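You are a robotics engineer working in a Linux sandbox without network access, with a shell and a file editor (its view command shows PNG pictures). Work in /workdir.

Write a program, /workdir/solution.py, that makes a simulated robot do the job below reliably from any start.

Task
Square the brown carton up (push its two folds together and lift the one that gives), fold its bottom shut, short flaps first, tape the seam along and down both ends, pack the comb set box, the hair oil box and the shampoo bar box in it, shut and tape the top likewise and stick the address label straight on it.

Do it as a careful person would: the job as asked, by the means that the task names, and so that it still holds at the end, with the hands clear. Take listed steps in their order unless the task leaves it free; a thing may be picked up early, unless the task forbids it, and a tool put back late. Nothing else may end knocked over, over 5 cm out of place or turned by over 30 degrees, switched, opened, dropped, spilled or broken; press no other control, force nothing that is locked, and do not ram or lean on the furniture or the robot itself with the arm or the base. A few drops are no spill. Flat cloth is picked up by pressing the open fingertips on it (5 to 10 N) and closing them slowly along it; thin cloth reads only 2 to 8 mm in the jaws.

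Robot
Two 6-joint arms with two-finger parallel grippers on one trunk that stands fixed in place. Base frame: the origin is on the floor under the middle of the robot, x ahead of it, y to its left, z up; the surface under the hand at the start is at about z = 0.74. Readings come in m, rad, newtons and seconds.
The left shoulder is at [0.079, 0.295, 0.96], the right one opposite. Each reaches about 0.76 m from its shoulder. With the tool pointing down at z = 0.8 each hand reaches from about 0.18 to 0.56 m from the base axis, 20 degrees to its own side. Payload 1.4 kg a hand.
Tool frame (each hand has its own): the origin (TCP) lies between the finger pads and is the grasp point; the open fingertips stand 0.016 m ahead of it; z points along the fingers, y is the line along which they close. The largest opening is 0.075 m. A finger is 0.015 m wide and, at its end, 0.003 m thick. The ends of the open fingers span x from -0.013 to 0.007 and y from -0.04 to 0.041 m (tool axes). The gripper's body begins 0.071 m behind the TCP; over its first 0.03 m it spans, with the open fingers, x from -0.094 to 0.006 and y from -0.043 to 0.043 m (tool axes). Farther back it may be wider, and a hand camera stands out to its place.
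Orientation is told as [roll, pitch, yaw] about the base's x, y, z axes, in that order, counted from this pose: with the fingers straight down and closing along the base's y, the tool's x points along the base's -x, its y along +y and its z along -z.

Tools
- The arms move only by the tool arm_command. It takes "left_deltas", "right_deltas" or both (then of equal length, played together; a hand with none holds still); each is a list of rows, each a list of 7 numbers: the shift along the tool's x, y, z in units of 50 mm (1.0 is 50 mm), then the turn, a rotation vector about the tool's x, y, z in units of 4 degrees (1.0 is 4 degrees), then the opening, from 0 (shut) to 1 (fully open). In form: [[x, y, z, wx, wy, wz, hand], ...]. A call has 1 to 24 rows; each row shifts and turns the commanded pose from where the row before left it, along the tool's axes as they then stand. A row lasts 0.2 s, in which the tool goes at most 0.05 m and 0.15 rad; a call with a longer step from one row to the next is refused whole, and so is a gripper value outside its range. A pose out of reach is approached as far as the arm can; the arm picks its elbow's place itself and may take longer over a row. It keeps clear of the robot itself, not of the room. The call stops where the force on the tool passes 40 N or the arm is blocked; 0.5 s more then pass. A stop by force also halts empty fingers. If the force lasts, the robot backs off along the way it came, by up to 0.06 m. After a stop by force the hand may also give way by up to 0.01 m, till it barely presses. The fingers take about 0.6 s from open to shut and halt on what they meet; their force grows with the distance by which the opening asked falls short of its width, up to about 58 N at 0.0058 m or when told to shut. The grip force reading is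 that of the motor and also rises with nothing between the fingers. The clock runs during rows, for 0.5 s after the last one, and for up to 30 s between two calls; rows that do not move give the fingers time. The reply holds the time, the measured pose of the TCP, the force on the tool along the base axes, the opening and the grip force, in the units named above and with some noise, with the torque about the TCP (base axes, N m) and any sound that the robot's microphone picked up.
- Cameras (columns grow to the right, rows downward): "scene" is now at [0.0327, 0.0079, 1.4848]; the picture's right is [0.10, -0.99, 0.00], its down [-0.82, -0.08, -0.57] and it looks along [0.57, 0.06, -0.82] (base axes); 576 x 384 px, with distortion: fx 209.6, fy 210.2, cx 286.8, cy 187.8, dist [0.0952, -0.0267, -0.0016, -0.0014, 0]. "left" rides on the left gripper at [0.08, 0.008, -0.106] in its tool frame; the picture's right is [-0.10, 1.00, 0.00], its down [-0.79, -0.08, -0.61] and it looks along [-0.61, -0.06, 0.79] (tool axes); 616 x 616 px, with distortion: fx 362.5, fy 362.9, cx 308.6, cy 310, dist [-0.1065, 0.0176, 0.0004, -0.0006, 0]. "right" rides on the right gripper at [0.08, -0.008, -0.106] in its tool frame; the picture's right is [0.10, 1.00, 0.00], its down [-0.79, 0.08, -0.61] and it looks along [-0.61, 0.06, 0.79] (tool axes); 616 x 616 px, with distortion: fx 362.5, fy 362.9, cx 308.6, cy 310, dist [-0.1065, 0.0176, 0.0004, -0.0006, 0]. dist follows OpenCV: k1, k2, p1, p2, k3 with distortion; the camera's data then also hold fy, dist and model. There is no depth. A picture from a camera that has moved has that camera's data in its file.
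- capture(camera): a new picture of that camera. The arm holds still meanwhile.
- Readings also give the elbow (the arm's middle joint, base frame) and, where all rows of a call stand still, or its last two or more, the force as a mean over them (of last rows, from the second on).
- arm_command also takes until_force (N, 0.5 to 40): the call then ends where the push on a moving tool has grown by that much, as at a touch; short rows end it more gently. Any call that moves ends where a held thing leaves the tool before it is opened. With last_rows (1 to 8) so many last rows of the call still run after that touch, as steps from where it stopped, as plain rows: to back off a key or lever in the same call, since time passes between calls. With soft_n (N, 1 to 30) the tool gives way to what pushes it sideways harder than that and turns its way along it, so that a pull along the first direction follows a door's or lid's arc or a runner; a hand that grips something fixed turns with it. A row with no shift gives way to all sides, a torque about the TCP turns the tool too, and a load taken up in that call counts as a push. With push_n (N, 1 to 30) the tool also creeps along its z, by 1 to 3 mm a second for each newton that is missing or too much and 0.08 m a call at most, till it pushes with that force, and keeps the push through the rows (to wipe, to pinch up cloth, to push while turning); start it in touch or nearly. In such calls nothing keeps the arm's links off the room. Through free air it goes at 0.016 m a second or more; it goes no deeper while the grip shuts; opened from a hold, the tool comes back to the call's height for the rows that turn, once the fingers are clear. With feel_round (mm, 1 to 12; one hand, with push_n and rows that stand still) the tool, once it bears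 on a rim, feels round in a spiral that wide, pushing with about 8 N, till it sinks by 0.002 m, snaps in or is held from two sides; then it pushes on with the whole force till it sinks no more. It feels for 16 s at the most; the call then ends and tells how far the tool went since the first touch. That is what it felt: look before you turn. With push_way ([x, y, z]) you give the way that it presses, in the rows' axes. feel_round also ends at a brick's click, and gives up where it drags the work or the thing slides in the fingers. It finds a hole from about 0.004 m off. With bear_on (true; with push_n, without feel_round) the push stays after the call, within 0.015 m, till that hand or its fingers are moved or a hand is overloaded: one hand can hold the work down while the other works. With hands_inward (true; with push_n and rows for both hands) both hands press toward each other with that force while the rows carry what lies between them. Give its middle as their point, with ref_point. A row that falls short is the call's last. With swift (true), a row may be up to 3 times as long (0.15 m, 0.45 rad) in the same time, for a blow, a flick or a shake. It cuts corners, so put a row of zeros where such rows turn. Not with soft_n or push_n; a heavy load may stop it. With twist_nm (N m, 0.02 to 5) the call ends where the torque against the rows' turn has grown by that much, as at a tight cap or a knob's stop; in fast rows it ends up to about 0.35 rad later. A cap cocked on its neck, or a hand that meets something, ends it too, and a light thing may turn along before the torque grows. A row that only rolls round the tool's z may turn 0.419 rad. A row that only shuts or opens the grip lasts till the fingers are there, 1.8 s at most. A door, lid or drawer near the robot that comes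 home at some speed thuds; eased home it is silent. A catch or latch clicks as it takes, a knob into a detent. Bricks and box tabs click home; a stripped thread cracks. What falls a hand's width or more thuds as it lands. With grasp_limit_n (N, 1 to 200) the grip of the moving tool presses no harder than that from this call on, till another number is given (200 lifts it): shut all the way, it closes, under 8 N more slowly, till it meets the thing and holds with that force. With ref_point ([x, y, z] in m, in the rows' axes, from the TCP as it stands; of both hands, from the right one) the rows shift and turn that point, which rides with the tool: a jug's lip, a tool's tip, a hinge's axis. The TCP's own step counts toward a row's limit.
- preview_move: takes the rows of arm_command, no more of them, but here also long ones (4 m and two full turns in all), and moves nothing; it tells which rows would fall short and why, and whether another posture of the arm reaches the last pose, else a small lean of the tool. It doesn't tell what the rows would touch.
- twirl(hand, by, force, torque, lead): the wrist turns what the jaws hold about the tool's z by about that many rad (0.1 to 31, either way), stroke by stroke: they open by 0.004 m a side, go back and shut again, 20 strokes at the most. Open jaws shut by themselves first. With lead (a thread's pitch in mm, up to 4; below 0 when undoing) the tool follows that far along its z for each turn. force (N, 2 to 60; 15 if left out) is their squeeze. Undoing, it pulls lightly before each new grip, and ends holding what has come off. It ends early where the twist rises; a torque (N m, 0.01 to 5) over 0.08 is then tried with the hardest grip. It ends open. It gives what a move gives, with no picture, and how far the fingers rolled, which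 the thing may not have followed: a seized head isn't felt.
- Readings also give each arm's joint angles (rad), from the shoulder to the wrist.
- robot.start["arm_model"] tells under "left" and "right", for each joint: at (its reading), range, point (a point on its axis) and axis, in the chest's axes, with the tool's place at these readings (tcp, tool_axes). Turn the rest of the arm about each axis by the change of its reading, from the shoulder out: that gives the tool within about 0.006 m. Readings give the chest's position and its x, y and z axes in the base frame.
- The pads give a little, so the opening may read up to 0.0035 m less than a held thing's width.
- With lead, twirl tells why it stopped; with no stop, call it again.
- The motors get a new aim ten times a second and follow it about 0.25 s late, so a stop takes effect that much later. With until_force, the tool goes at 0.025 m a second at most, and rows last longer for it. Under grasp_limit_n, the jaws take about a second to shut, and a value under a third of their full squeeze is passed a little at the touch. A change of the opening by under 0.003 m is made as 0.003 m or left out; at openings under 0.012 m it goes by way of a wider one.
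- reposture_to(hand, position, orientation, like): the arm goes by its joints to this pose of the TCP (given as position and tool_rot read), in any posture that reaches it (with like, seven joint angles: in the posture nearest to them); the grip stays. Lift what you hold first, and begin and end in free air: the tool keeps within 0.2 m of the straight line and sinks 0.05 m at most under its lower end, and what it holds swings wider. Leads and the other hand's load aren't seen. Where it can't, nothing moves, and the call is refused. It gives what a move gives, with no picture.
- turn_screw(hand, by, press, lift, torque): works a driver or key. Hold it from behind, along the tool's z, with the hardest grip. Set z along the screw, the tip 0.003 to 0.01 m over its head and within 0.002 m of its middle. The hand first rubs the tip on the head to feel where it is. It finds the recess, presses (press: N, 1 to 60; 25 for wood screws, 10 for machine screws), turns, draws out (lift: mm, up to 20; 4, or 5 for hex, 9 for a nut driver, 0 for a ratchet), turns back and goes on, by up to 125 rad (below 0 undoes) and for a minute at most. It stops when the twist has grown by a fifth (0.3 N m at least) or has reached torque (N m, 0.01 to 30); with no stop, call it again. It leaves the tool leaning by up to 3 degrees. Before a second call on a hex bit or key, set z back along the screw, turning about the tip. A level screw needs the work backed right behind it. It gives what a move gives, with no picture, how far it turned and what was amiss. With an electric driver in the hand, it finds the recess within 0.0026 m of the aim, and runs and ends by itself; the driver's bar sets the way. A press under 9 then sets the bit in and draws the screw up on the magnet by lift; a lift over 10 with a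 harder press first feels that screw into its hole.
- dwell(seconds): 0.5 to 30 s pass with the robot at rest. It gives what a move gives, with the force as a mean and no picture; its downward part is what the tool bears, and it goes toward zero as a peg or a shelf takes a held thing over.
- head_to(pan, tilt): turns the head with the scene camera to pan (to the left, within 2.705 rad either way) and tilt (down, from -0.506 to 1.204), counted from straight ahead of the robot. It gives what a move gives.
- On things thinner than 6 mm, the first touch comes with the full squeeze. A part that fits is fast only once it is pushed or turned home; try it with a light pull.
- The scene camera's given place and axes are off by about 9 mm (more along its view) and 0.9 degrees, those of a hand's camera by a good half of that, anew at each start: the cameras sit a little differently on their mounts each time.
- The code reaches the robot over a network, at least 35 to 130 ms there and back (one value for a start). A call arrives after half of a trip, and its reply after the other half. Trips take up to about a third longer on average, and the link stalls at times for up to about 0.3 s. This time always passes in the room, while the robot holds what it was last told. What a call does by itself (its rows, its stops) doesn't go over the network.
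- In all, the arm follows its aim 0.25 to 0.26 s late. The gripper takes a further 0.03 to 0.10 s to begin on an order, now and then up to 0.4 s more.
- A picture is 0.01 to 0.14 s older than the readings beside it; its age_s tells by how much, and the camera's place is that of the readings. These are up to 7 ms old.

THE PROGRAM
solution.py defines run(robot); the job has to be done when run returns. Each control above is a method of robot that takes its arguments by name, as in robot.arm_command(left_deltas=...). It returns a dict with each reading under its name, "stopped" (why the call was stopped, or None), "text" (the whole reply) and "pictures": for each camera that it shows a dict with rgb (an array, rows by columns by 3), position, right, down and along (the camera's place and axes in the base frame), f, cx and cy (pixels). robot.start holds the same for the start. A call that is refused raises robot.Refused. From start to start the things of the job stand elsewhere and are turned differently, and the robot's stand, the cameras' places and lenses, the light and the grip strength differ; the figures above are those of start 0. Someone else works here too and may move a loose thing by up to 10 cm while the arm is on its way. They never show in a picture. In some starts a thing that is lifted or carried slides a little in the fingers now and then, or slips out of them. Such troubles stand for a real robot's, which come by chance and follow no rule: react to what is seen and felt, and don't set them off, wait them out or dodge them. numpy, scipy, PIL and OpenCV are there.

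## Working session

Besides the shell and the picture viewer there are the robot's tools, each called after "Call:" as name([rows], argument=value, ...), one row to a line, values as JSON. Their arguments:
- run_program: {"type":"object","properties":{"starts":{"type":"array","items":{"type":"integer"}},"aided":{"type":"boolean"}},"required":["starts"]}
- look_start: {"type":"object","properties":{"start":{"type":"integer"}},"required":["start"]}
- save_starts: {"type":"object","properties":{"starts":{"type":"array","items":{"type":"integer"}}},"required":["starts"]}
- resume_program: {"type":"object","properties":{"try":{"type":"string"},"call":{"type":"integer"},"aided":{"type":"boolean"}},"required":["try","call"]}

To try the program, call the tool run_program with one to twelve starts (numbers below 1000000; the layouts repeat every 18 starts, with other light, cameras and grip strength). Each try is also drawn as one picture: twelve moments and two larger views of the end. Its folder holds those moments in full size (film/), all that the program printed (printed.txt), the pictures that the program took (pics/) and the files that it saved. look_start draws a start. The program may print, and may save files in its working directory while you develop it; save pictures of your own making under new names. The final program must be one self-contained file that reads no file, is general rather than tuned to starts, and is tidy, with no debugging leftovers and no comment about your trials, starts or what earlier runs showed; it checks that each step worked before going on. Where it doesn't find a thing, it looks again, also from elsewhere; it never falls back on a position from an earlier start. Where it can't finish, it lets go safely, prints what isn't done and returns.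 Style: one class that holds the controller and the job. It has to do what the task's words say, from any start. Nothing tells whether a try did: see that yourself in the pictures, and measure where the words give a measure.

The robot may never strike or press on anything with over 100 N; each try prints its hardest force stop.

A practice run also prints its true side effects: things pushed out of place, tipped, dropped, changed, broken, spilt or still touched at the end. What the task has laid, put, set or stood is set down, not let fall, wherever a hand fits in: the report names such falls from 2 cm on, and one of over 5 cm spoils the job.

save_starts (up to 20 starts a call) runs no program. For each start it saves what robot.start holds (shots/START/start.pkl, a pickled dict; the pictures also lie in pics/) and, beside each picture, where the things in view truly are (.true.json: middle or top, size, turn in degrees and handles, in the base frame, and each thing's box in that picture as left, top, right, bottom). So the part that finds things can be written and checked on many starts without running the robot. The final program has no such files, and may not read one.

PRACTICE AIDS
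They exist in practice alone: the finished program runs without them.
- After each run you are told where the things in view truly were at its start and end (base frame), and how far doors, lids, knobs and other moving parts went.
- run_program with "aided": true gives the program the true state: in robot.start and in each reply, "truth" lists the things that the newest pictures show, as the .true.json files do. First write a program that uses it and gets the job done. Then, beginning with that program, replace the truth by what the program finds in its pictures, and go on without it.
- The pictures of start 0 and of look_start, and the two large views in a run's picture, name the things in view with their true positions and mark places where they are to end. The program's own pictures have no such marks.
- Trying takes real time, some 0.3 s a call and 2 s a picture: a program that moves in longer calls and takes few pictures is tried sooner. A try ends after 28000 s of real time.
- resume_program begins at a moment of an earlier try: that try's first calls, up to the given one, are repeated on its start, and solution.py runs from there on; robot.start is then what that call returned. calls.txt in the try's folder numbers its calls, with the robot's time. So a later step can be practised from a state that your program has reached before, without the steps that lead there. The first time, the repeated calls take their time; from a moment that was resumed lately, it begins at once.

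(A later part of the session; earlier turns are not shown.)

```bash
cd /workdir && cat src/55_pack.py src/60_job.py src/90_run.py
```

```text
    # ------------------------------------------------------------------ packing

    def box_frame(self, name):
        """A frame on a box's top, with y along it and x away from the robot."""
        width, _, height = BOXES[name]
        x, y, _, _, _, yaw = self.things[name]
        return on_table(x, y, wrapped(yaw, 180)) @ pose(height * Z), width

    def draw_box(self, name, by, pitch):
        """Hook the fingertips behind a box and draw it out: towards the robot or, with a pitch over 90, away from it."""
        (top, width), side = self.box_frame(name), np.sign(90 - pitch)

        def hook(x, z, pull=0.0, press=0.0):
            return touch(top, (side * (width / 2 + x), 0, z), rot(Y, pitch) @ tool_axes(X, Y), (-side * pull, 0, -press))

        self.touched = (name, "label", "feeder")
        self.travel("left", hook(-0.025, 0.025)[0], 0.0)
        self.glance(name)
        self.settle("left")
        self.move(left=[hook(0.008, 0.004), hook(0.013, -0.004), -3 * Z, hook(0.013 - by, -0.004, 2, 3), 0 * Z], speed=0.3)
        self.move(left=hook(-by, 0.02))
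        self.stand(name, shifted(self.place(name), -side * (by - 0.005) * top[:3, 0]))

    def take_box(self, name, along, lean, tilt):
        """Grip a box lightly across its width and lift it. In a tilted hand it turns till it lies flat on the pads."""
        width, depth = BOXES[name][0], DEPTH[name] - 0.0002 * tilt

        def top(up, tilt=tilt):
            return touch(self.box_frame(name)[0], (0, along, -depth), rot(Y, tilt) @ down(-90, lean))[0] @ pose(-up * rot(Y, lean) @ Z)

        self.touched = (name,)
        self.travel("left", top(0.055), width + 0.012 + 0.0002 * tilt)
        self.glance(name)
        self.follow("left", [top(0.041), top(depth + 0.012)], 0.012, "something is in the hand's way", 0.7)
        self.settle("left")
        self.follow("left", [top(depth / 2), top(0)], 0.012, "something is in the hand's way", 0.5)
        self.settle("left")
        self.move(left=width + 0.006)
        self.grip("left", 0.0, 9)
        self.check(abs(self.width("left") - width) < 0.007, f"the {name} is not in the fingers")
        self.hold("left", name, top(0, 0))
        self.move(left=shifted(top(0), 0.065 * Z), speed=0.6)

    def stow_box(self, name):
        """Lower a box to the carton's floor and, unless it is the last, push it to a long wall."""
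        carton, (width, _, height), side = self.place("carton"), BOXES[name], WALL[name]
        x, y, floor = 0.012 * side - 0.002 * (side == 0), -0.032, 0.008

        def box(up, x=x):
            lean = np.interp(up, (0.06, 0.19), (3 + 250 * x, 16))
            turn = rot(Z, 0 if self.grasp["left"][0, 1] > 0 else 180)
            return self.bringing("left", carton @ pose((x, y, floor + up), rot(Y, -lean)) @ pose(height / 2 * Z, turn))

        def tips(x, z):
            return touch(carton, (x, y, floor + z), rot(Y, -5 - 250 * x) @ down(-90, 16))

        self.touched = ("carton", name)
        self.travel("left", box(0.21))
        self.settle("left")
        self.move(left=[box(0.16), box(0.11), box(0.06), box(0.04)], speed=0.7)
        self.move(left=box(0.002), speed=0.3)
        self.check(self.width("left") > width - 0.007, f"the {name} has left the fingers")
        self.grip("left", width + 0.007 + 0.005 * abs(side))
        self.hold("left", None)
        self.put(name, carton @ pose((side * (0.082 - width / 2), y, floor + height / 2)))
        self.move(left=box(0.055), speed=0.6)
        if side:
            behind = x - side * (width / 2 + 0.014)
            self.grip("left", 0.0, 9)
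            self.check(self.width("left") < 0.004, f"the {name} hangs between the fingers")
            self.follow("left", [tips(behind, height + 0.012), tips(behind, 0.012)], 0.014, f"there is no gap beside the {name}", 0.6)
            self.move(left=tips(side * (0.079 - width), 0.012), speed=0.4)
            self.move(left=[tips(side * 0.015, 0.015), tips(0, 0.07)], speed=0.7)
        self.move(left=[box(0.06, 0), box(0.13, 0), box(0.2, 0)])

    def packed_share(self, name):
        """How much of a box shows inside the carton, seen from above."""
        carton, (width, length, height) = self.place("carton"), BOXES[name]
        self.travel("left", self.within_reach("left", carton @ pose((0, 0.03, 0.225), down(-90, 16))), FULL_OPENING)
        view, = self.looks("left")
        self.withdraw(carton[:3, 3])
        rgb, clear = self.sample(view, self.project(view, apply(carton, self.grid((-0.08, 0.08), (-0.115, 0.115), 0.008 + height))))
        return np.sum(clear & (self.share(view, rgb, self.colours[name]) > 0.6)) * CELL ** 2 / (width * length)

    # ------------------------------------------------------------------ labelling

    def take_label(self, pitch, swing):
        """Pinch the label's free end and peel it off the feeder."""
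        def pinch(x, z=0.0):
            return touch(self.place("label"), (x, 0, z), rot(Z, swing) @ rot(Y, pitch) @ tool_axes(X, Y))[0]

        self.touched = ("label", "feeder")
        self.travel("left", pinch(-0.075, 0.008), 0.03)
        self.glance("label")
        self.settle("left")
        self.move(left=pinch(-0.043), speed=0.3)
        self.settle("left")
        self.move(left=0.012)
        self.grip("left", 0.0)
        self.hold("left", "label")
        self.move(left=[pinch(-0.043, 0.008), pinch(-0.04, 0.025), pinch(-0.04, 0.06), pinch(-0.06, 0.1)], speed=0.4)

    def dab(self, place, x, y):
        """Press on the label with closed fingertips; wiping would drag the carton along."""
        def tips(z, force=0.0):
            return touch(self.rim(), (*apply(inverse(self.rim()) @ place, (x, y, 0))[:2], 0.002 + z), down(40, 20), -force * Z)

        return [tips(0.012), tips(0), tips(0, 5), tips(0, 5), tips(0), tips(0.012)]

    def lay_label(self):
        """Lay the label along the seam, half over the tape, and let go while the other hand presses it on."""
        place = self.rim() @ pose((0.035, 0, 0.002), rot(Z, -90))

        def end(x, z, tip):
            return self.bringing("left", place @ pose((x, 0, z), rot(Y, tip)) @ pose(0.043 * X))

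        self.touched = ("carton", "label")
        self.travel("left", end(-0.035, 0.075, 0))
        self.settle("left")
        self.move(left=[end(-0.03, 0.05, 0), end(-0.036, 0.03, 2), end(-0.041, 0.014, 5), end(-0.043, 0.009, 7)], speed=0.3)
        leaving = [end(-0.05, 0.009, 7), end(-0.07, 0.009, 7), end(-0.1, 0.025, 7)]
        self.hold("left", None)
        self.put("label", place)
        self.travel("right", shifted(self.dab(place, 0.045, 0)[0][0], 0.02 * Z), 0.0)
        self.move(right=self.dab(place, 0.045, 0) + self.dab(place, 0.02, 0) + self.dab(place, 0.01, 0)[:3], speed=0.5)
        self.move(left=[0.012] + leaving, speed=0.2)
        self.move(right=self.dab(place, 0.01, 0)[4:], speed=0.5)

    def press_label(self):
        """Dab all over the label, going on from the end that is stuck."""
        place = self.place("label") @ pose(rotation=rot(Z, 0 if self.place("label")[:3, 0] @ self.rim()[:3, 1] < 0 else 180))
        self.touched = ("carton", "label")
        self.travel("right", shifted(self.dab(place, 0.047, 0.02)[0][0], 0.02 * Z), 0.0)
        for x in np.linspace(0.047, -0.047, 6):
            self.move(right=self.dab(place, x, 0.02) + self.dab(place, x, -0.02), speed=0.5)
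        self.move(right=shifted(self.aim["right"], 0.03 * Z))

    # ------------------------------------------------------------------ the job

    def back_off(self):
        """After trouble: stop pushing, let go of what is not meant to be carried and lift the hands."""
        with contextlib.suppress(Failed):
            self.move(*[(self.tool(h), 0 * Z) for h in HANDS])
            self.wait(1)
        for h in HANDS:
            if self.held[h] not in (None, "label") and self.width(h) < 0.008:
                self.lost = self.held[h]
                self.hold(h, None)
            with contextlib.suppress(Failed):
                if not self.held[h] and self.opening[h] < self.width(h) - 0.001:
                    self.grip(h, min(self.width(h) + 0.012, FULL_OPENING))
                if self.aim[h][2, 3] < 1.05:
                    self.move(**{h: shifted(self.aim[h] @ pose(-0.03 * Z * (not self.held[h])), (0.07 if self.held[h] else 0.02) * Z)}, speed=0.5)

    def clear_up(self):
        """Set down what the hands still hold, and look where a thing that slipped from them has got to."""
        for h in HANDS:
            if self.held[h] not in (None, "label"):
                self.withdraw(self.centre("carton"))
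                self.put_back(h)
        lost, self.lost = self.lost, None
        if lost:
            self.observe(lost)

    def until(self, done, what, step, name="carton"):
        """Try a step, looking at a thing after each time, till it is done."""
        for tried in range(TRIES + 1):
            try:
                if tried:
                    self.clear_up()
                    self.observe(name)
                if done():
                    return
                if tried < TRIES:
                    step()
            except Failed as trouble:
                print(f"Trouble in trying to {what}: {trouble}.")
                self.back_off()
        raise Failed(f"could not {what}")

    def ready_gun(self):
        """Lay the gun out of the way, turned so that the hand can grip it with the camera towards its head."""
        def turn(**values):
            self.move_gun(**values)
            if self.rehearsing:
                self.take_gun(*TAPING_GRIP)

        self.observe("gun")
        self.until(lambda: self.gun_home and self.plan(functools.partial(self.take_gun, *TAPING_GRIP))[0] < 2, "lay the gun ready",
                   lambda: self.do(turn, **self.around(*STATIONS["gun"]), lean=(5, -15, 40)), "gun")

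    def square_up(self):
        settings = {"along": (-0.042, -0.09, 0.05), "tilt": (25, 10, 30), "lean": (28, 0, 40), "pitch": (48, 44, 61), "swing": (10, 0, 35)}
        held = []

        def whole(**values):
            self.open_up(133, **values)
            self.withdraw(self.centre("carton"))
            self.stand_up(*STATIONS["upside down"], 35)

        def attempt():
            corner = self.angle("corner")
            to = np.clip(held[-1] * 90 / corner, held[-1] + 3, 146) if held and corner > 70 else 133
            if corner < 20:
                self.make_room(whole, STATIONS["squaring"], **settings)
            self.do(functools.partial(self.open_up, to), **settings)
            held.append(to)

        self.observe("carton")
        self.until(lambda: self.angle("corner") > 86, "square the carton up", attempt)

    def stand_on_top(self):
        def attempt():
            self.do(self.stand_up, **self.around(*STATIONS["upside down"], 0.5), swing=(30, 10, 60))

        self.until(lambda: self.stance == "upside down", "stand the carton on its top", attempt)

    def shut(self):
        """Fold the four upper flaps in, the short ones first."""
        start, short = STATIONS[self.stance], {"along": (0.01, 0, 0.02), "tilt": (28, 18, 34)}
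        near, far = {"tilt": (76, 68, 85)}, {"tilt": (50 if self.stance == "upright" else 70, 35, 85), "lean": (15, 10, 28)}

        def whole(along, tilt, near_tilt, far_tilt, lean):
            for step, *values in ((self.bend_flap, "left", 46, along, tilt), (self.bend_flap, "right", 46, along, tilt),
                                  (self.shut_near, near_tilt), (self.shut_far, far_tilt, lean)):
                step(*values)
                self.withdraw(self.centre("carton"))

        def crease(name):
            self.work(functools.partial(self.bend_flap, name, 46), start, **short)
            self.creased.add(name)

        self.creased = set()
        self.make_room(whole, start, **short, near_tilt=near["tilt"], far_tilt=far["tilt"], lean=far["lean"])
        for name in HANDS:
            self.until(lambda: name in self.creased, f"bend the {name} flap", functools.partial(crease, name))
        self.until(lambda: min(self.angle("left"), self.angle("right")) > 55 and self.angle("near") > 30, "fold the short flaps",
                   lambda: self.work(self.shut_near, start, **near))
        self.until(lambda: self.angle("far") > 30, "fold the far flap", lambda: self.work(self.shut_far, start, **far))

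    def tape(self):
        slopes, tried = {"midway": (-0.045, -0.07, -0.03), "slope": (89, 84, 100)}, []

        def armed(**values):
            self.hold("right", "gun", self.place("gun") @ pose(GRIP, down(*TAPING_GRIP)))
            self.tape_seam(6.5, **values)

        def attempt():
            self.make_room(armed, STATIONS["taping"], **slopes)
            self.ready_gun()
            self.take_gun(*TAPING_GRIP)
            tried.append(min(6.5 + 0.7 * len(tried), 8))
            self.do(functools.partial(self.tape_seam, tried[-1]), **slopes)

        self.until(lambda: tried and self.tape_is_on(), "tape the seam", attempt)
        self.bend(near=90, far=90)

    def turn_upright(self):
        def roll(**place):
            self.roll_over(**place)
            if self.rehearsing and self.stance != "upright":
                self.roll_over(**place)

        self.until(lambda: self.stance == "upright", "turn the carton over", lambda: self.do(roll, **self.around(*STATIONS["turning"], 0.6)))

    def pack(self, name):
        settings = {"along": (0, -0.015, 0.015), "lean": (16, 6, 24), "tilt": (0, 0, 15)}
        hooks = ({"by": (0.05, 0.035, 0.06), "pitch": (45, 35, 60)}, {"by": (0.03, 0.02, 0.045), "pitch": (128, 120, 140)})
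        start, tried = STATIONS["packing"], []

        def whole(**values):
            self.take_box(name, **values)
            self.stow_box(name)

        def drawn(by, pitch, **values):
            self.draw_box(name, by, pitch)
            self.take_box(name, **values)

        def attempt():
            tried.append(name)
            self.observe(name)
            direct = self.station(functools.partial(self.take_box, name), start, **settings)[0]
            if direct > 0.7:
                strains = [self.station(drawn, start, **hook, **settings)[0] for hook in hooks]
                if min(strains) + 0.7 < direct:
                    hook = hooks[np.argmin(strains)]
                    self.make_room(drawn, start, **hook, **settings)
                    values = self.plan(drawn, **hook, **settings)[1]
                    self.draw_box(name, values["by"], values["pitch"])
                    self.observe(name)
            self.make_room(whole, start, **settings)
            neighbour = next((n for n in BOXES if WALL[name] > 0 > WALL[n] and n in self.things), None)
            if neighbour and self.plan(whole, **settings)[0] > 3:
                return self.pack(neighbour)
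            self.do(whole, **settings)

        if name in self.things:
            self.until(lambda: tried and self.packed_share(name) > 0.4, f"pack the {name}", attempt)
            del self.things[name]

    def return_gun(self):
        self.observe("gun")
        self.until(lambda: np.all(np.abs(wrapped(self.things["gun"][[0, 1, 5]] - self.gun_home)) < (0.022, 0.022, 12)), "put the gun back",
                   lambda: self.do(self.move_gun, **self.around(*self.gun_home, 0.1), lean=(5, -15, 40)), "gun")

    def label(self):
        settings, pressed = {"pitch": (25, 18, 40), "swing": (0, -50, 50)}, []

        def whole(**values):
            self.take_label(**values)
            self.lay_label()

        def on_top():
            return self.things["label"][2] > self.rim()[2, 3] - 0.01

        self.observe("label")
        self.note_feeder()
        self.until(on_top, "stick the label on",
                   lambda: self.do(self.lay_label) if self.held["left"] else self.work(whole, STATIONS["taping"], **settings), "label")
        self.until(lambda: pressed, "press the label on", lambda: pressed.append(self.do(self.press_label)))
        self.observe("label")
        label = inverse(self.rim()) @ self.place("label")
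        self.check(abs(wrapped(yaw_of(label), 90)) < 6 and np.all(np.abs(label[:2, 3]) < (0.05, 0.06)), "the label is not straight on the top")

    def stages(self):
        return [("lay the gun ready", self.ready_gun), ("square the carton up", self.square_up),
                ("stand it on its top", self.stand_on_top), ("fold its bottom shut", self.shut), ("tape its bottom", self.tape),
                ("turn it over", self.turn_upright), *[(f"pack the {name}", functools.partial(self.pack, name)) for name in BOXES],
                ("fold its top shut", self.shut), ("tape its top", self.tape), ("put the gun back", self.return_gun),
                ("stick the label on straight", self.label)]

    def run(self):
        undone = [("find the things", self.survey)] + self.stages()
        try:
            while undone:
                undone[0][1]()
                del undone[0]
        except Exception as trouble:
            print(f"Giving up: {trouble}.")
            print("Not done: " + "; ".join(what for what, _ in undone) + ".")
            for step in [self.back_off, self.clear_up] + [self.return_gun] * bool(self.gun_home) + [lambda: self.withdraw(self.centre("carton"))]:
                    step()
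        else:
            print("The carton is packed, taped and labelled.")


def run(robot):
    CartonPacker(robot).run()
```

```bash
cd /workdir
cat src/00_head.py src/10_motion.py src/15_travel.py
```

```text
"""Square up, fold, tape, pack and label a brown carton with two arms.

The robot first calibrates its arms and cameras against each other. It knows each thing as a set of boxes, whose
outline it fits to the pictures. Every step is rehearsed on that model, to choose where and how it can be done.
"""
import contextlib
import copy
import functools
import itertools
import re

import cv2
import numpy as np
from scipy.ndimage import binary_dilation, binary_fill_holes
from scipy.sparse import coo_matrix
from scipy.sparse.csgraph import connected_components
from scipy.spatial.transform import Rotation

X, Y, Z = np.eye(3)
CORNERS = np.array(list(itertools.product((-0.5, 0.5), repeat=3)))
TABLE = 0.74
MAP, CELL = ((-0.15, 1.0), (-0.85, 0.85)), 0.004

# The robot.
HANDS = ("left", "right")
CAMERAS = HANDS + ("scene",)
SIDE = {"left": 1.0, "right": -1.0}
TOOL_DOWN = np.diag([-1.0, 1.0, -1.0])
FULL_OPENING = 0.075
TIP = np.array([-0.002, 0.0, 0.016])
JOINT_LOW = np.array([-2.583, -1.536, 0.035, -1.536, 0.035, -2.059])
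JOINT_HIGH = np.array([3.019, 2.059, 3.054, 1.536, 3.107, 2.059])
JOINT_FLEX = np.array([0, 0.0012, 0, 0.0075, 0.016, 0.016])
JOINT_STIFFNESS = np.array([80.0, 80.0, 80.0, 10.0, 10.0, 10.0])
JOINT_FRICTION = np.array([0.004, 0.010, 0.010, 0.007, 0.007, 0.006])
TRUNK = ((-.07, 0, .828), (.46, .86, .076))

# Balls (x, y, z, radius) that fill the arm: a finger, from its pad; the hand, in the tool's frame; the wrist motor.
FINGER_BALLS = np.array([(-.002, .003, .011, .005), (-.008, .007, -.008, .008), (-.030, .007, -.016, .007),
                         (-.006, .011, -.032, .012), (-.055, .012, -.038, .011), (-.005, .014, -.058, .015),
                         (-.045, .014, -.060, .016), (-.080, .014, -.060, .016)])
HAND_BALLS = np.array([(-.062, 0, -.104, .038), (-.026, 0, -.104, .038), (-.044, 0, -.125, .036),
                       (-.044, 0, -.170, .034), (.035, 0, -.122, .012), (.083, 0, -.118, .021)])
WRIST_BALLS = np.array([(.045, 0, .031), (.080, 0, .033), (.050, .045, .032)])

# How far the true robot may differ from its readings: joint offsets, arm base, camera shift and camera turn.
ARM_SPREAD = [0.01, 0.012, 0.015, 0.04, 0.03, 0.04] + [0.015] * 3 + [0.004, 0.004, 0.008] + [0.006] * 3
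ERROR_SPREAD = np.array(ARM_SPREAD * 2 + [0.007, 0.007, 0.012] + [0.01] * 3)

# Joint angles (degrees, the same for both arms) that show the table from all sides, high above the things on it.
REST = (0, -17, 103, 79, 90, 0)
SURVEY = ((12, -36, 154, 27, 67, 59), (-13, -39, 124, 66, 40, 66), (14, 2, 118, 36, 86, 109),
          (30, -13, 88, 72, 75, 79), (23, 24, 95, 54, 87, 64), (42, -8, 117, 60, 106, 30),
          (25, 25, 88, 62, 88, 1), (39, -6, 146, -12, 101, -86), (6, 11, 108, 44, 76, -60),
          (22, 25, 87, 64, 89, -87), (17, 13, 86, 51, 77, -90), (20, -24, 97, 72, 95, -67))

# Places of the left wrist (the right one's are mirrored) from which the hands watch the work.
LOOKOUTS = ((0.22, 0.32, 1.2), (0.33, 0.22, 1.27), (0.30, 0.36, 1.12))

# Colours as (log red/green, log blue/green), counted from the table's.
COLOURS = {"table": [(0, 0)], "grey": [(-.05, .17)], "brown": [(.165, -.16)], "pink": [(.2, .21)],
           "orange": [(.29, -.42), (.37, -.7), (.42, -1.0)], "yellow": [(.12, -.55), (.19, -.9), (.26, -1.3)],
           "teal": [(-.35, .15), (-.8, .17)], "red": [(.7, .05), (1.1, .03)]}
LOOKS = {"carton": ("brown",), "comb set box": ("teal",), "hair oil box": ("orange",), "shampoo bar box": ("pink",),
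         "label": ("white",), "gun": ("red", "pink")}

# The things. The carton's length lies along its seam; its flaps count near, left, far, right.
LENGTH, WIDTH, HEIGHT, FLAP, BOARD = 0.240, 0.170, 0.101, 0.0845, 0.004
ANGLES = {"corner": 6, "near": 7, "left": 8, "far": 9, "right": 10}
BOXES = {"comb set box": (.048, .150, .026), "hair oil box": (.042, .125, .040), "shampoo bar box": (.054, .078, .032)}
LABEL = (.114, .076, .001)
FEEDER = ((.026, 0, -.0378), (.118, .120, .0745))
HUB, ROLLER, HANDLE, GRIP = np.array([(.039, .009, .0555), (.142, -.053, .029), (-.085, -.018, .0325), (-.06, -.018, .022)])
GUN_BALLS = np.array([(x, y, z, .013) for x, y in ((.142, -.053), (.125, -.03)) for z in (.012, .042)]
                     + [(.038 + .03 * np.cos(a), .008 + .03 * np.sin(a), .027, .028) for a in np.arange(6) * np.pi / 3]
                     + [(x, -.018, .029, .016) for x in (-.05, -.08, -.11, -.14)])
ON_TABLE = np.array([.01, .01, 0, 0, 0, 5])
LEAFLET = (.420, .285, 18)
GUN_WEIGHT, GUN_CENTRE = 4.2, np.array([.03, -.005, .027])

# The job. A crease springs back to a part of the angle at which it was held; boxes go to the far wall (1), the near
# wall (-1) or between the two; the fingertips reach so deep below a box's top.
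SPRING, CLAMP, TAPING_GRIP = 0.675, 5.0, (180, -15)
WALL = {"comb set box": 1, "hair oil box": -1, "shampoo bar box": 0}
DEPTH = {"comb set box": 0.017, "hair oil box": 0.017, "shampoo bar box": 0.012}
MOST_STRAIN, TRIES = 8.0, 5
STANDING = ("upside down", "upright")
STATIONS = {"squaring": (0.47, -0.04, 0), "upside down": (0.42, -0.06, 12),
            "taping": (0.415, -0.075, 48), "turning": (0.41, -0.05, 5), "packing": (0.42, -0.04, 5),
            "upright": (0.45, -0.135, 6), "gun": (0.38, -0.53, 45)}
CHANGING = ("aim", "opening", "push", "load", "carried", "working_point", "held", "grasp", "things", "stance", "touched",
            "gun_home")


def unit(v):
    v = np.asarray(v, float)
    return v / np.linalg.norm(v)


def rot(axis, degrees):
    return cv2.Rodrigues(unit(axis) * np.radians(degrees))[0]


def pose(position=(0, 0, 0), rotation=np.eye(3)):
    frame = np.eye(4)
    frame[:3, :3] = rotation
    frame[:3, 3] = position
    return frame


def on_table(x, y, yaw):
    return pose((x, y, TABLE), rot(Z, yaw))


def yaw_of(frame):
    return np.degrees(np.arctan2(frame[1, 0], frame[0, 0]))


def wrapped(degrees, period=360):
    return (degrees + period / 2) % period - period / 2


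def inverse(frame):
    return pose(-frame[:3, :3].T @ frame[:3, 3], frame[:3, :3].T)


def apply(frame, points):
    return np.asarray(points, float) @ frame[:3, :3].T + frame[:3, 3]


def shifted(frame, shift):
    return pose(frame[:3, 3] + np.asarray(shift, float), frame[:3, :3])


def turn_between(a, b):
    """Rotation vector, in the axes of frame a, that turns it into frame b."""
    return Rotation.from_matrix(a[:3, :3].T @ b[:3, :3]).as_rotvec()


def blend(a, b, t):
    return pose(a[:3, 3] + t * (b[:3, 3] - a[:3, 3]), a[:3, :3] @ cv2.Rodrigues(turn_between(a, b) * t)[0])


def tool_axes(fingers, camera_side):
    """Tool rotation with z along `fingers` and x (the camera's side) towards `camera_side`."""
    z = unit(fingers)
    x = unit(np.asarray(camera_side, float) - z * np.dot(z, camera_side))
    return np.column_stack([x, np.cross(z, x), z])


def down(yaw=0.0, lean=0.0):
    """Fingers down, turned by yaw, their tips leaning away from the camera's side by lean (degrees)."""
    return rot(Z, yaw) @ rot(Y, -lean) @ TOOL_DOWN


def tip_at(point, rotation):
    """Tool pose that puts the fingertips at a point."""
    return pose(np.asarray(point, float) - rotation @ TIP, rotation)


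def touch(frame, point, rotation, force=(0, 0, 0), finger=0):
    """Waypoint with the fingertips at a point of a frame, exerting a force; finger ±1 means one open finger's tip."""
    return frame @ tip_at(point, rotation) @ pose(-0.0385 * finger * Y), frame[:3, :3] @ force


def solids(boxes):
    """Frames and sizes of a list of boxes, as two arrays."""
    return np.array([b[0] for b in boxes]).reshape(-1, 4, 4), np.array([b[1] for b in boxes], float).reshape(-1, 3)


def distances(points, frames, sizes):
    """Distance of each point from each box (negative inside)."""
    beyond = np.abs(np.einsum("mji,nmj->nmi", frames[:, :3, :3], points[:, None] - frames[:, :3, 3])) - sizes / 2
    return np.linalg.norm(np.maximum(beyond, 0), axis=2) + np.minimum(beyond.max(axis=2), 0)


def first_hit(origin, lines, frames, sizes):
    """How far each line runs from its origin before it meets one of the boxes."""
    start = np.einsum("mji,...mj->...mi", frames[:, :3, :3], origin[..., None, :] - frames[:, :3, 3])
    along = (lines @ frames[:, :3, :3]).transpose(1, 0, 2) + 1e-12
    a, b = (-sizes / 2 - start) / along, (sizes / 2 - start) / along
    enter, leave = np.minimum(a, b).max(2), np.maximum(a, b).min(2)
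    return np.where((enter <= leave) & (enter > 0), enter, np.inf).min(1, initial=np.inf)


def edge_points(sizes, step):
    """Points along the edges of boxes: the box of each, its place in that box and the edge's direction."""
    found = []
    for index, size in enumerate(sizes):
        for axis in np.flatnonzero(size > 0.008):
            count = int(size[axis] / step) + 1
            grid = [(np.arange(count) + 0.5) / count - 0.5 if i == axis else (-0.5, 0.5) for i in range(3)]
            found += [(index, *(size * p), axis) for p in itertools.product(*grid)]
    found = np.array(found)
    return found[:, 0].astype(int), found[:, 1:4], np.eye(3)[found[:, 4].astype(int)]


def placed(frames, points):
    """Each point moved by its own frame."""
    return np.einsum("nij,nj->ni", frames[:, :3, :3], points) + frames[:, :3, 3]


def newton_step(residuals, x, nudge=1e-4):
    """One Gauss-Newton step towards the least squares of a function."""
    here = residuals(x)
    slopes = np.column_stack([(residuals(x + nudge * e) - here) / nudge for e in np.eye(len(x))])
    return -np.linalg.solve(slopes.T @ slopes, slopes.T @ here)


def minimise(cost, start, low, high, enough=-np.inf, finest=0.03):
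    """Pattern search within bounds; cost(x, best) may give up as soon as it is past the best so far."""
    chance, x, best, stride = np.random.default_rng(0), start, cost(start, np.inf), 0.32
    while stride > finest and best > enough:
        before, axes = best, np.eye(len(x))
        for way in np.vstack([axes, -axes, chance.normal(size=(2 * len(x), len(x))) / 2]):
            trial = np.clip(x + stride * (high - low) * way, low, high)
            value = cost(trial, best) if best > enough and np.any(trial != x) else best
            if value < best:
                x, best = trial, value
        if before - best < 0.02 * abs(before) + 0.01:
            stride /= 2
    return x, best


class Failed(Exception):
    """A step of the job could not be done."""


class CartonPacker:
    def __init__(self, robot):
        self.robot = robot
        self.state = robot.start
        self.chest = np.array(self.state["chest position"], float)
        self.command = {h: self.reading(h) for h in HANDS}
        self.aim = dict(self.command)
        self.opening = {h: self.width(h) for h in HANDS}
        self.push = {h: np.zeros(3) for h in HANDS}
        self.drag = {h: np.zeros(6) for h in HANDS}
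        self.errors = self.split_errors(np.zeros(len(ERROR_SPREAD)))
        self.mount = {h: inverse(self.command[h]) @ self.given_frame(self.state["pictures"][h]) for h in HANDS}
        self.table_colour = {}
        self.working_point = {h: TIP for h in HANDS}
        self.load = {h: (0.0, TIP) for h in HANDS}
        self.carried = {h: np.zeros((0, 4)) for h in HANDS}
        self.things = {}
        self.colours = dict(LOOKS)
        self.fixtures = {}
        self.table_corner = None
        self.stance = "lying"
        self.held = {h: None for h in HANDS}
        self.grasp = {h: np.eye(4) for h in HANDS}
        self.gun_home = None
        self.sounds, self.lost = "", None
        self.creased = set()
        self.last_seen = {}
        self.leeway, self.astray = 0.012, set()
        self.touched = ()
        self.rehearsing = False
        self.strains, self.tolerated = {}, np.inf

    # ------------------------------------------------------------------ kinematics

    def reading(self, hand):
        turn = Rotation.from_euler("xyz", self.state[hand + "_tool_rot"]).as_matrix()
        return pose(self.state[hand + "_position"], turn @ TOOL_DOWN)

    def force(self, hand):
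        return np.array(self.state[hand + "_contact_force"], float)

    def width(self, hand):
        return self.state[hand + "_gripper_width"]

    def links(self, hand, q):
        """Tool pose for joint angles, with a point and the axis of every joint."""
        side = SIDE[hand]
        offsets = ((0.06, 0.3 * side, 0), (0.02, 0, 0), (0, 0, 0.264), (-0.06, 0, 0.245), (0, 0, -0.074), (0, 0, 0))
        local_axes = (-side * Z, Y, Y, Y, side * X, side * Z)
        point, turn, points, axes = self.chest, np.eye(3), [], []
        for offset, axis, angle in zip(offsets, local_axes, q - (0, 0, 0, np.pi, np.pi / 2, 0)):
            point = point + turn @ offset
            points.append(point)
            axes.append(turn @ axis)
            turn = turn @ cv2.Rodrigues(axis * angle)[0]
        turn = turn @ TOOL_DOWN
        return pose(point + turn @ (0.044, 0, 0.1663), turn), np.array(points), np.array(axes)

    def joints_for(self, hand, frame):
        """Joint angles for a tool pose and their least distance from a limit (negative: out of reach)."""
        side = SIDE[hand]
        wrist = apply(frame, (-0.044, 0, -0.1663)) - self.chest - (0.06, 0.3 * side, 0)
        azimuth = np.arctan2(wrist[1], wrist[0])
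        c, s = np.cos(azimuth), np.sin(azimuth)
        m = np.array([[c, s, 0], [-s, c, 0], [0, 0, 1]]) @ frame[:3, :3] @ TOOL_DOWN
        pitch = np.pi + np.arctan2(m[0, 2], m[2, 2])
        if pitch > 1.7 * np.pi:
            pitch -= 2 * np.pi
        sway = -np.arcsin(np.clip(m[1, 2], -1, 1))
        roll = np.arctan2(m[1, 0], m[1, 1])
        out = np.hypot(wrist[0], wrist[1]) - 0.02 - 0.074 * np.sin(pitch)
        up = wrist[2] - 0.074 * np.cos(pitch)
        upper, fore = 0.264, np.hypot(0.245, 0.06)
        cosine = (out ** 2 + up ** 2 - upper ** 2 - fore ** 2) / (2 * upper * fore)
        bend = np.arccos(np.clip(cosine, -1, 1))
        shoulder = np.arctan2(out, up) - np.arctan2(fore * np.sin(bend), upper + fore * np.cos(bend))
        elbow = bend + np.arctan2(0.06, 0.245)
        q = np.array([-side * azimuth, shoulder, elbow, pitch - shoulder - elbow, np.pi / 2 + side * sway, side * roll])
        margin = min(np.min(q - JOINT_LOW), np.min(JOINT_HIGH - q), 4 * (0.985 - cosine))
        return q, margin

    def torques(self, hand, q, *loads):
        """Joint torques from forces, each given with its point of attack in the tool's frame."""
        frame, points, axes = self.links(hand, q)
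        return np.sum(axes * sum(np.cross(apply(frame, at) - points, force) for force, at in loads), axis=1)

    def sag(self, hand, q):
        """How far the weight of the hand and its load bends each joint beyond its reading."""
        weight, centre = self.load[hand]
        return JOINT_FLEX * self.torques(hand, q, (-11.0 * Z, (-0.04, 0, -0.13)), (-weight * Z, centre))

    def true_pose(self, hand, q, errors=None):
        errors = self.errors[hand] if errors is None else errors
        return shifted(self.links(hand, q + errors[:6] + self.sag(hand, q))[0], errors[6:9])

    def motor_angles(self, hand, frame):
        """Joint readings at which the tool truly has this pose."""
        q = self.joints_for(hand, shifted(frame, -self.errors[hand][6:9]))[0]
        return q - self.errors[hand][:6] - self.sag(hand, q)

    def tool(self, hand):
        return self.true_pose(hand, self.joints_for(hand, self.reading(hand))[0])

    def reach(self, hand, frames):
        """The least margin to the joints' limits over these tool poses."""
        worst = np.inf
        for frame in frames:
            q, margin = self.joints_for(hand, shifted(frame, -self.errors[hand][6:9]))
            q = q - self.errors[hand][:6]
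            worst = min(worst, margin, np.min(q - JOINT_LOW), np.min(JOINT_HIGH - q))
        return worst

    def balls(self, hand, frame, opening, loaded=True):
        """Centres and radii of balls that fill an arm, from the fingertips to the upper arm."""
        q = self.joints_for(hand, frame)[0]
        _, points, axes = self.links(hand, q)
        finger = FINGER_BALLS + (0, max(opening, BOXES.get(self.held[hand], (0,))[0]) / 2, 0, 0)
        on_tool = np.vstack([finger, finger * (1, -1, 1, 1), HAND_BALLS] + [self.carried[hand]] * loaded)
        shoulder, elbow, fore, wrist = points[1:5]
        motor = wrist + np.outer(WRIST_BALLS[:, 0], SIDE[hand] * axes[4]) + np.outer(WRIST_BALLS[:, 1], unit(fore - wrist))
        arm = np.vstack([np.linspace(fore, elbow, 6), np.linspace(elbow, shoulder, 6)[1:4]])
        radii = np.r_[on_tool[:, 3], WRIST_BALLS[:, 2], .042, .032, .03, .032, .04, .045, .04, .04, .04]
        return np.vstack([apply(frame, on_tool[:, :3]), motor, arm]), radii

    def body_gap(self, hand, frame, arm):
        """Spare room between an arm's balls and the trunk, the head's column and the arm's own foot.

        The robot also minds that room itself, at the pose that it takes itself to have.
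        """
        def gap(centres, radii):
            trunk = distances(centres, *solids([(pose(TRUNK[0]), TRUNK[1])]))[:, 0]
            column = np.hypot(centres[:, 0] + 0.04, centres[:, 1]) - 0.025
            from_foot = centres - (0.06, 0.3 * SIDE[hand], 0.965)
            foot = np.linalg.norm(np.c_[from_foot[:, :2], np.maximum(from_foot[:, 2], 0)], axis=1) - 0.055
            return np.min((np.minimum.reduce([trunk, column, foot]) - radii)[:-8])

        if gap(*arm) > 0.06:
            return gap(*arm) - self.leeway
        centres, radii = self.balls(hand, self.commanded(hand, frame), self.opening[hand], False)
        return min(gap(*arm), gap(centres, radii + self.leeway - 0.009 * (np.arange(len(radii)) < 2 * len(FINGER_BALLS))))

    @staticmethod
    def gap_between(one, other):
        return np.min(np.linalg.norm(one[0][:, None] - other[0], axis=2) - one[1][:, None] - other[1])

    # ------------------------------------------------------------------ motion

    def call(self, name, **arguments):
        if self.rehearsing:
            return self.state
        try:
            reply = getattr(self.robot, name)(**arguments)
        except self.robot.Refused as refusal:
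            raise Failed(f"the robot refused a call ({refusal})") from None
        self.sounds += "".join(line for line in reply["text"].splitlines() if line.startswith("heard"))
        if "time_s" in reply:
            self.state = reply
        return reply

    def check(self, condition, complaint):
        if not (condition or self.rehearsing):
            raise Failed(complaint)

    def wait(self, seconds):
        self.call("dwell", seconds=seconds)

    def grip(self, hand, opening, force=200):
        """Work the fingers alone, and wait till they are there."""
        self.opening[hand] = opening
        self.send({hand + "_deltas": [[0] * 6 + [opening / FULL_OPENING]], "grasp_limit_n": force})

    def both(self, path, speed=1.0):
        """Move both hands, each along the path that a function gives for its side."""
        self.move(path(SIDE["left"]), path(SIDE["right"]), speed)

    def move(self, left=None, right=None, speed=1.0):
        """Lead the hands through waypoints.

        A waypoint is a tool pose, an opening (m), a force for the fingertips to exert (N), or a tuple of these.
        """
        paths = {h: p if isinstance(p, list) else [p] for h, p in zip(HANDS, (left, right)) if p is not None}
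        rows = {h: [] for h in paths}
        at = {h: (self.opening[h], self.push[h], self.aim[h]) for h in paths}
        for i in range(max(map(len, paths.values()))):
            goals, count = {h: list(at[h]) for h in paths}, 1
            for h, path in paths.items():
                entry = path[min(i, len(path) - 1)]
                for part in entry if isinstance(entry, tuple) else (entry,):
                    goals[h][np.ndim(part)] = part
                size = max(np.linalg.norm(goals[h][2][:3, 3] - at[h][2][:3, 3]) / 0.035,
                           np.linalg.norm(turn_between(at[h][2], goals[h][2])) / 0.11)
                size += np.linalg.norm(goals[h][1] - at[h][1]) / 6
                count = max(count, int(np.ceil(size / (2.5 if self.rehearsing else speed) - 1e-6)))
            for h in paths:
                for t in np.arange(1, count + 1) / count:
                    rows[h].append((goals[h][0], at[h][1] + t * (goals[h][1] - at[h][1]), blend(at[h][2], goals[h][2], t)))
            at = goals
        (self.judge if self.rehearsing else self.play)(rows)

    def play(self, rows):
        """Send rows of (opening, force, pose)."""
        for first in range(0, len(next(iter(rows.values()))), 24):
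            deltas, sent = {h + "_deltas": [] for h in rows}, {h: [] for h in rows}
            for h, listed in rows.items():
                before = self.motor_angles(h, self.aim[h])
                for self.opening[h], self.push[h], self.aim[h] in listed[first:first + 24]:
                    q = self.motor_angles(h, self.aim[h])
                    self.drag[h] = np.clip(self.drag[h] + 2 * (q - before), -JOINT_FRICTION, JOINT_FRICTION)
                    deltas[h + "_deltas"].append(self.row(h, q))
                    sent[h].append((self.opening[h], self.push[h], self.command[h]))
                    before = q
            self.send(deltas, sent)

    def send(self, deltas, sent=None):
        """Make a call of rows. Where it is cut short, work out from what was sent how the robot is now commanded."""
        reply = self.call("arm_command", **deltas)
        why = reply["stopped"] or "".join(re.findall(".*out of reach.*", reply["text"]))
        if not why:
            return
        row = re.search(r"row (\d+)", why)
        for h in sent if sent and row else ():
            self.opening[h], self.push[h], self.command[h] = sent[h][min(int(row[1]), len(sent[h])) - 1]
        for h in HANDS:
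            if reply["stopped"]:
                self.command[h], self.push[h], self.astray = self.reading(h), np.zeros(3), set()
            elif f"{h} hand" in why:
                self.command[h] = self.links(h, self.pushing(h, self.joints_for(h, self.reading(h))[0]))[0]
                self.astray.add(h)
            if reply["stopped"] or h + "_deltas" in deltas:
                self.aim[h], self.drag[h] = self.tool(h), np.zeros(6)
        self.leeway += 0.002 * ("would meet" in why)
        raise Failed(f"the arms were stopped ({why.split(';')[0]})")

    def pushing(self, hand, q):
        """The joint angles to command, for the soft joints to bear the load and exert the force at these."""
        weight, centre = self.load[hand]
        return q + self.torques(hand, q, (self.push[hand], self.working_point[hand]), (weight * Z, centre)) / JOINT_STIFFNESS

    def row(self, hand, q):
        """The row that commands these joint readings, with allowance for friction and for the force to exert."""
        q = self.pushing(hand, q) + self.drag[hand]
        frame = self.links(hand, np.clip(q, JOINT_LOW + 0.002, JOINT_HIGH - 0.002))[0]
        shift = apply(inverse(self.command[hand]), frame[:3, 3])
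        turn = turn_between(self.command[hand], frame)
        part = 1 / max(1.0, np.linalg.norm(shift) / 0.049, np.linalg.norm(turn) / 0.148)
        self.command[hand] = blend(self.command[hand], frame, part)
        opening = np.clip(self.opening[hand] / FULL_OPENING, 0, 1)
        return [float(v) for v in (*(part * shift / 0.05), *(part * np.degrees(turn) / 4), opening)]

    def commanded(self, hand, frame):
        """The pose that the robot takes itself to be told, for the tool to have this one."""
        return self.links(hand, self.pushing(hand, self.motor_angles(hand, frame)))[0]

    def follow(self, hand, path, slack, complaint, speed=1.0):
        """Lead a hand through waypoints, as long as it keeps up with them."""
        for waypoint in path:
            self.move(**{hand: waypoint}, speed=speed)
            self.check(np.linalg.norm(self.miss(hand)) < slack, complaint)

    def miss(self, hand):
        """Where the working point is, counted from where it is meant to be."""
        if self.rehearsing:
            return np.zeros(3)
        return apply(self.tool(hand), self.working_point[hand]) - apply(self.aim[hand], self.working_point[hand])

    def settle(self, *hands, tolerance=0.0012):
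        """In free air, take up what the joints' friction has left of the last motion."""
        for _ in range(4):
            off = [h for h in hands if np.linalg.norm(self.miss(h)) > tolerance]
            if not off:
                return
            deltas = {}
            for h in off:
                wanted = self.motor_angles(h, self.aim[h])
                lag = wanted - self.joints_for(h, self.reading(h))[0]
                self.drag[h] = np.clip(self.drag[h] + lag, -JOINT_FRICTION - 0.03, JOINT_FRICTION + 0.03)
                deltas[h + "_deltas"] = [self.row(h, wanted)]
            self.send(deltas)


    # ------------------------------------------------------------------ ways through free air

    def by_joints(self, hand, start, end):
        """Tool poses on the way that turns every joint evenly, from one set of angles to another."""
        count = int(np.abs(start - end).max() / 0.095) + 1
        return (self.true_pose(hand, start + (end - start) * t) for t in np.arange(1, count + 1) / count)

    def way(self, hand, goal, opening):
        """Joint angles that lead to a goal clear of everything known, or None. A tree of ways grows from each end."""
        other, boxes, ends = HANDS[hand == "left"], self.surroundings(), (self.aim[hand], goal)
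        other = self.balls(other, self.aim[other], self.opening[other])

        def gaps(frame):
            centres, radii = self.balls(hand, frame, opening)
            return np.r_[self.gap_between((centres, radii), other) - self.leeway, self.body_gap(hand, frame, (centres, radii)),
                         np.min(distances(centres, *boxes) - radii[:, None], axis=0)]

        def clear(frame):
            needed = [gap + 0.1 * max(0.02, np.linalg.norm(frame[:3, 3] - end[:3, 3])) - 0.005 for gap, end in zip(tight, ends)]
            return np.all(gaps(frame) > np.minimum(np.minimum(*needed), 0.022))

        def free(start, end):
            return all(map(clear, self.by_joints(hand, start, end)))

        tight, chance = [gaps(end) for end in ends], np.random.default_rng(0)
        trees = [[[self.motor_angles(hand, end)]] for end in ends]
        for i in range(2500):
            branch = trees[i % 2][chance.integers(len(trees[i % 2]))]
            if i:
                stride = chance.choice((0.04, 0.1, 0.25))
                frame = self.true_pose(hand, branch[-1] + chance.normal(size=6) * stride * chance.integers(2))
                frame = shifted(frame, (chance.normal(size=3) + 0.7 * Z) * stride / 4)
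                q = self.motor_angles(hand, frame)
                if self.reach(hand, [frame]) < 0.04 or not free(branch[-1], q):
                    continue
                branch = branch + [q]
                trees[i % 2].append(branch)
            facing = min(trees[1 - i % 2], key=lambda b: np.linalg.norm(b[-1] - branch[-1]))
            if free(branch[-1], facing[-1]):
                stops = (branch + facing[::-1])[::-1 if i % 2 else 1]
                for k in range(len(stops) - 2, 0, -1):
                    if free(stops[k - 1], stops[k + 1]):
                        del stops[k]
                return stops
        return None

    def travel(self, hand, goal, opening=None):
        """Go to a pose through free air, with a short halt at each bend of the way."""
        opening = self.opening[hand] if opening is None else opening
        if self.rehearsing:
            return self.judge({hand: [(opening, 0 * Z, goal)]})
        for tries_left in (2, 1, 0):
            narrow = min(opening, self.opening[hand])
            stops = self.way(hand, goal, narrow)
            self.check(stops, f"the {hand} arm finds no free way")
            legs = [list(self.by_joints(hand, start, end)) for start, end in zip(stops, stops[1:])]
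            path = [frame for leg in legs for frame in leg + leg[-1:]][:-2]
            try:
                return self.move(**{hand: [(frame, narrow, 0 * Z) for frame in path] + [(goal, opening, 0 * Z)]}, speed=1.25)
            except Failed:
                if self.state["stopped"] or not tries_left:
                    raise

    def regain_command(self, hand):
        """A pose out of reach leaves the robot with a command that is not known; tell it the present one outright."""
        frame = self.command[hand]
        lag = self.joints_for(hand, frame)[0] - self.pushing(hand, self.joints_for(hand, self.reading(hand))[0])
        if hand not in self.astray and np.abs(lag).max() < 0.045:
            return
        with contextlib.suppress(Failed):
            self.call("reposture_to", hand=hand, position=frame[:3, 3].tolist(), like=self.state[hand + "_joint angles"],
                      orientation=Rotation.from_matrix(frame[:3, :3] @ TOOL_DOWN).as_euler("xyz").tolist())
            self.astray.discard(hand)
```

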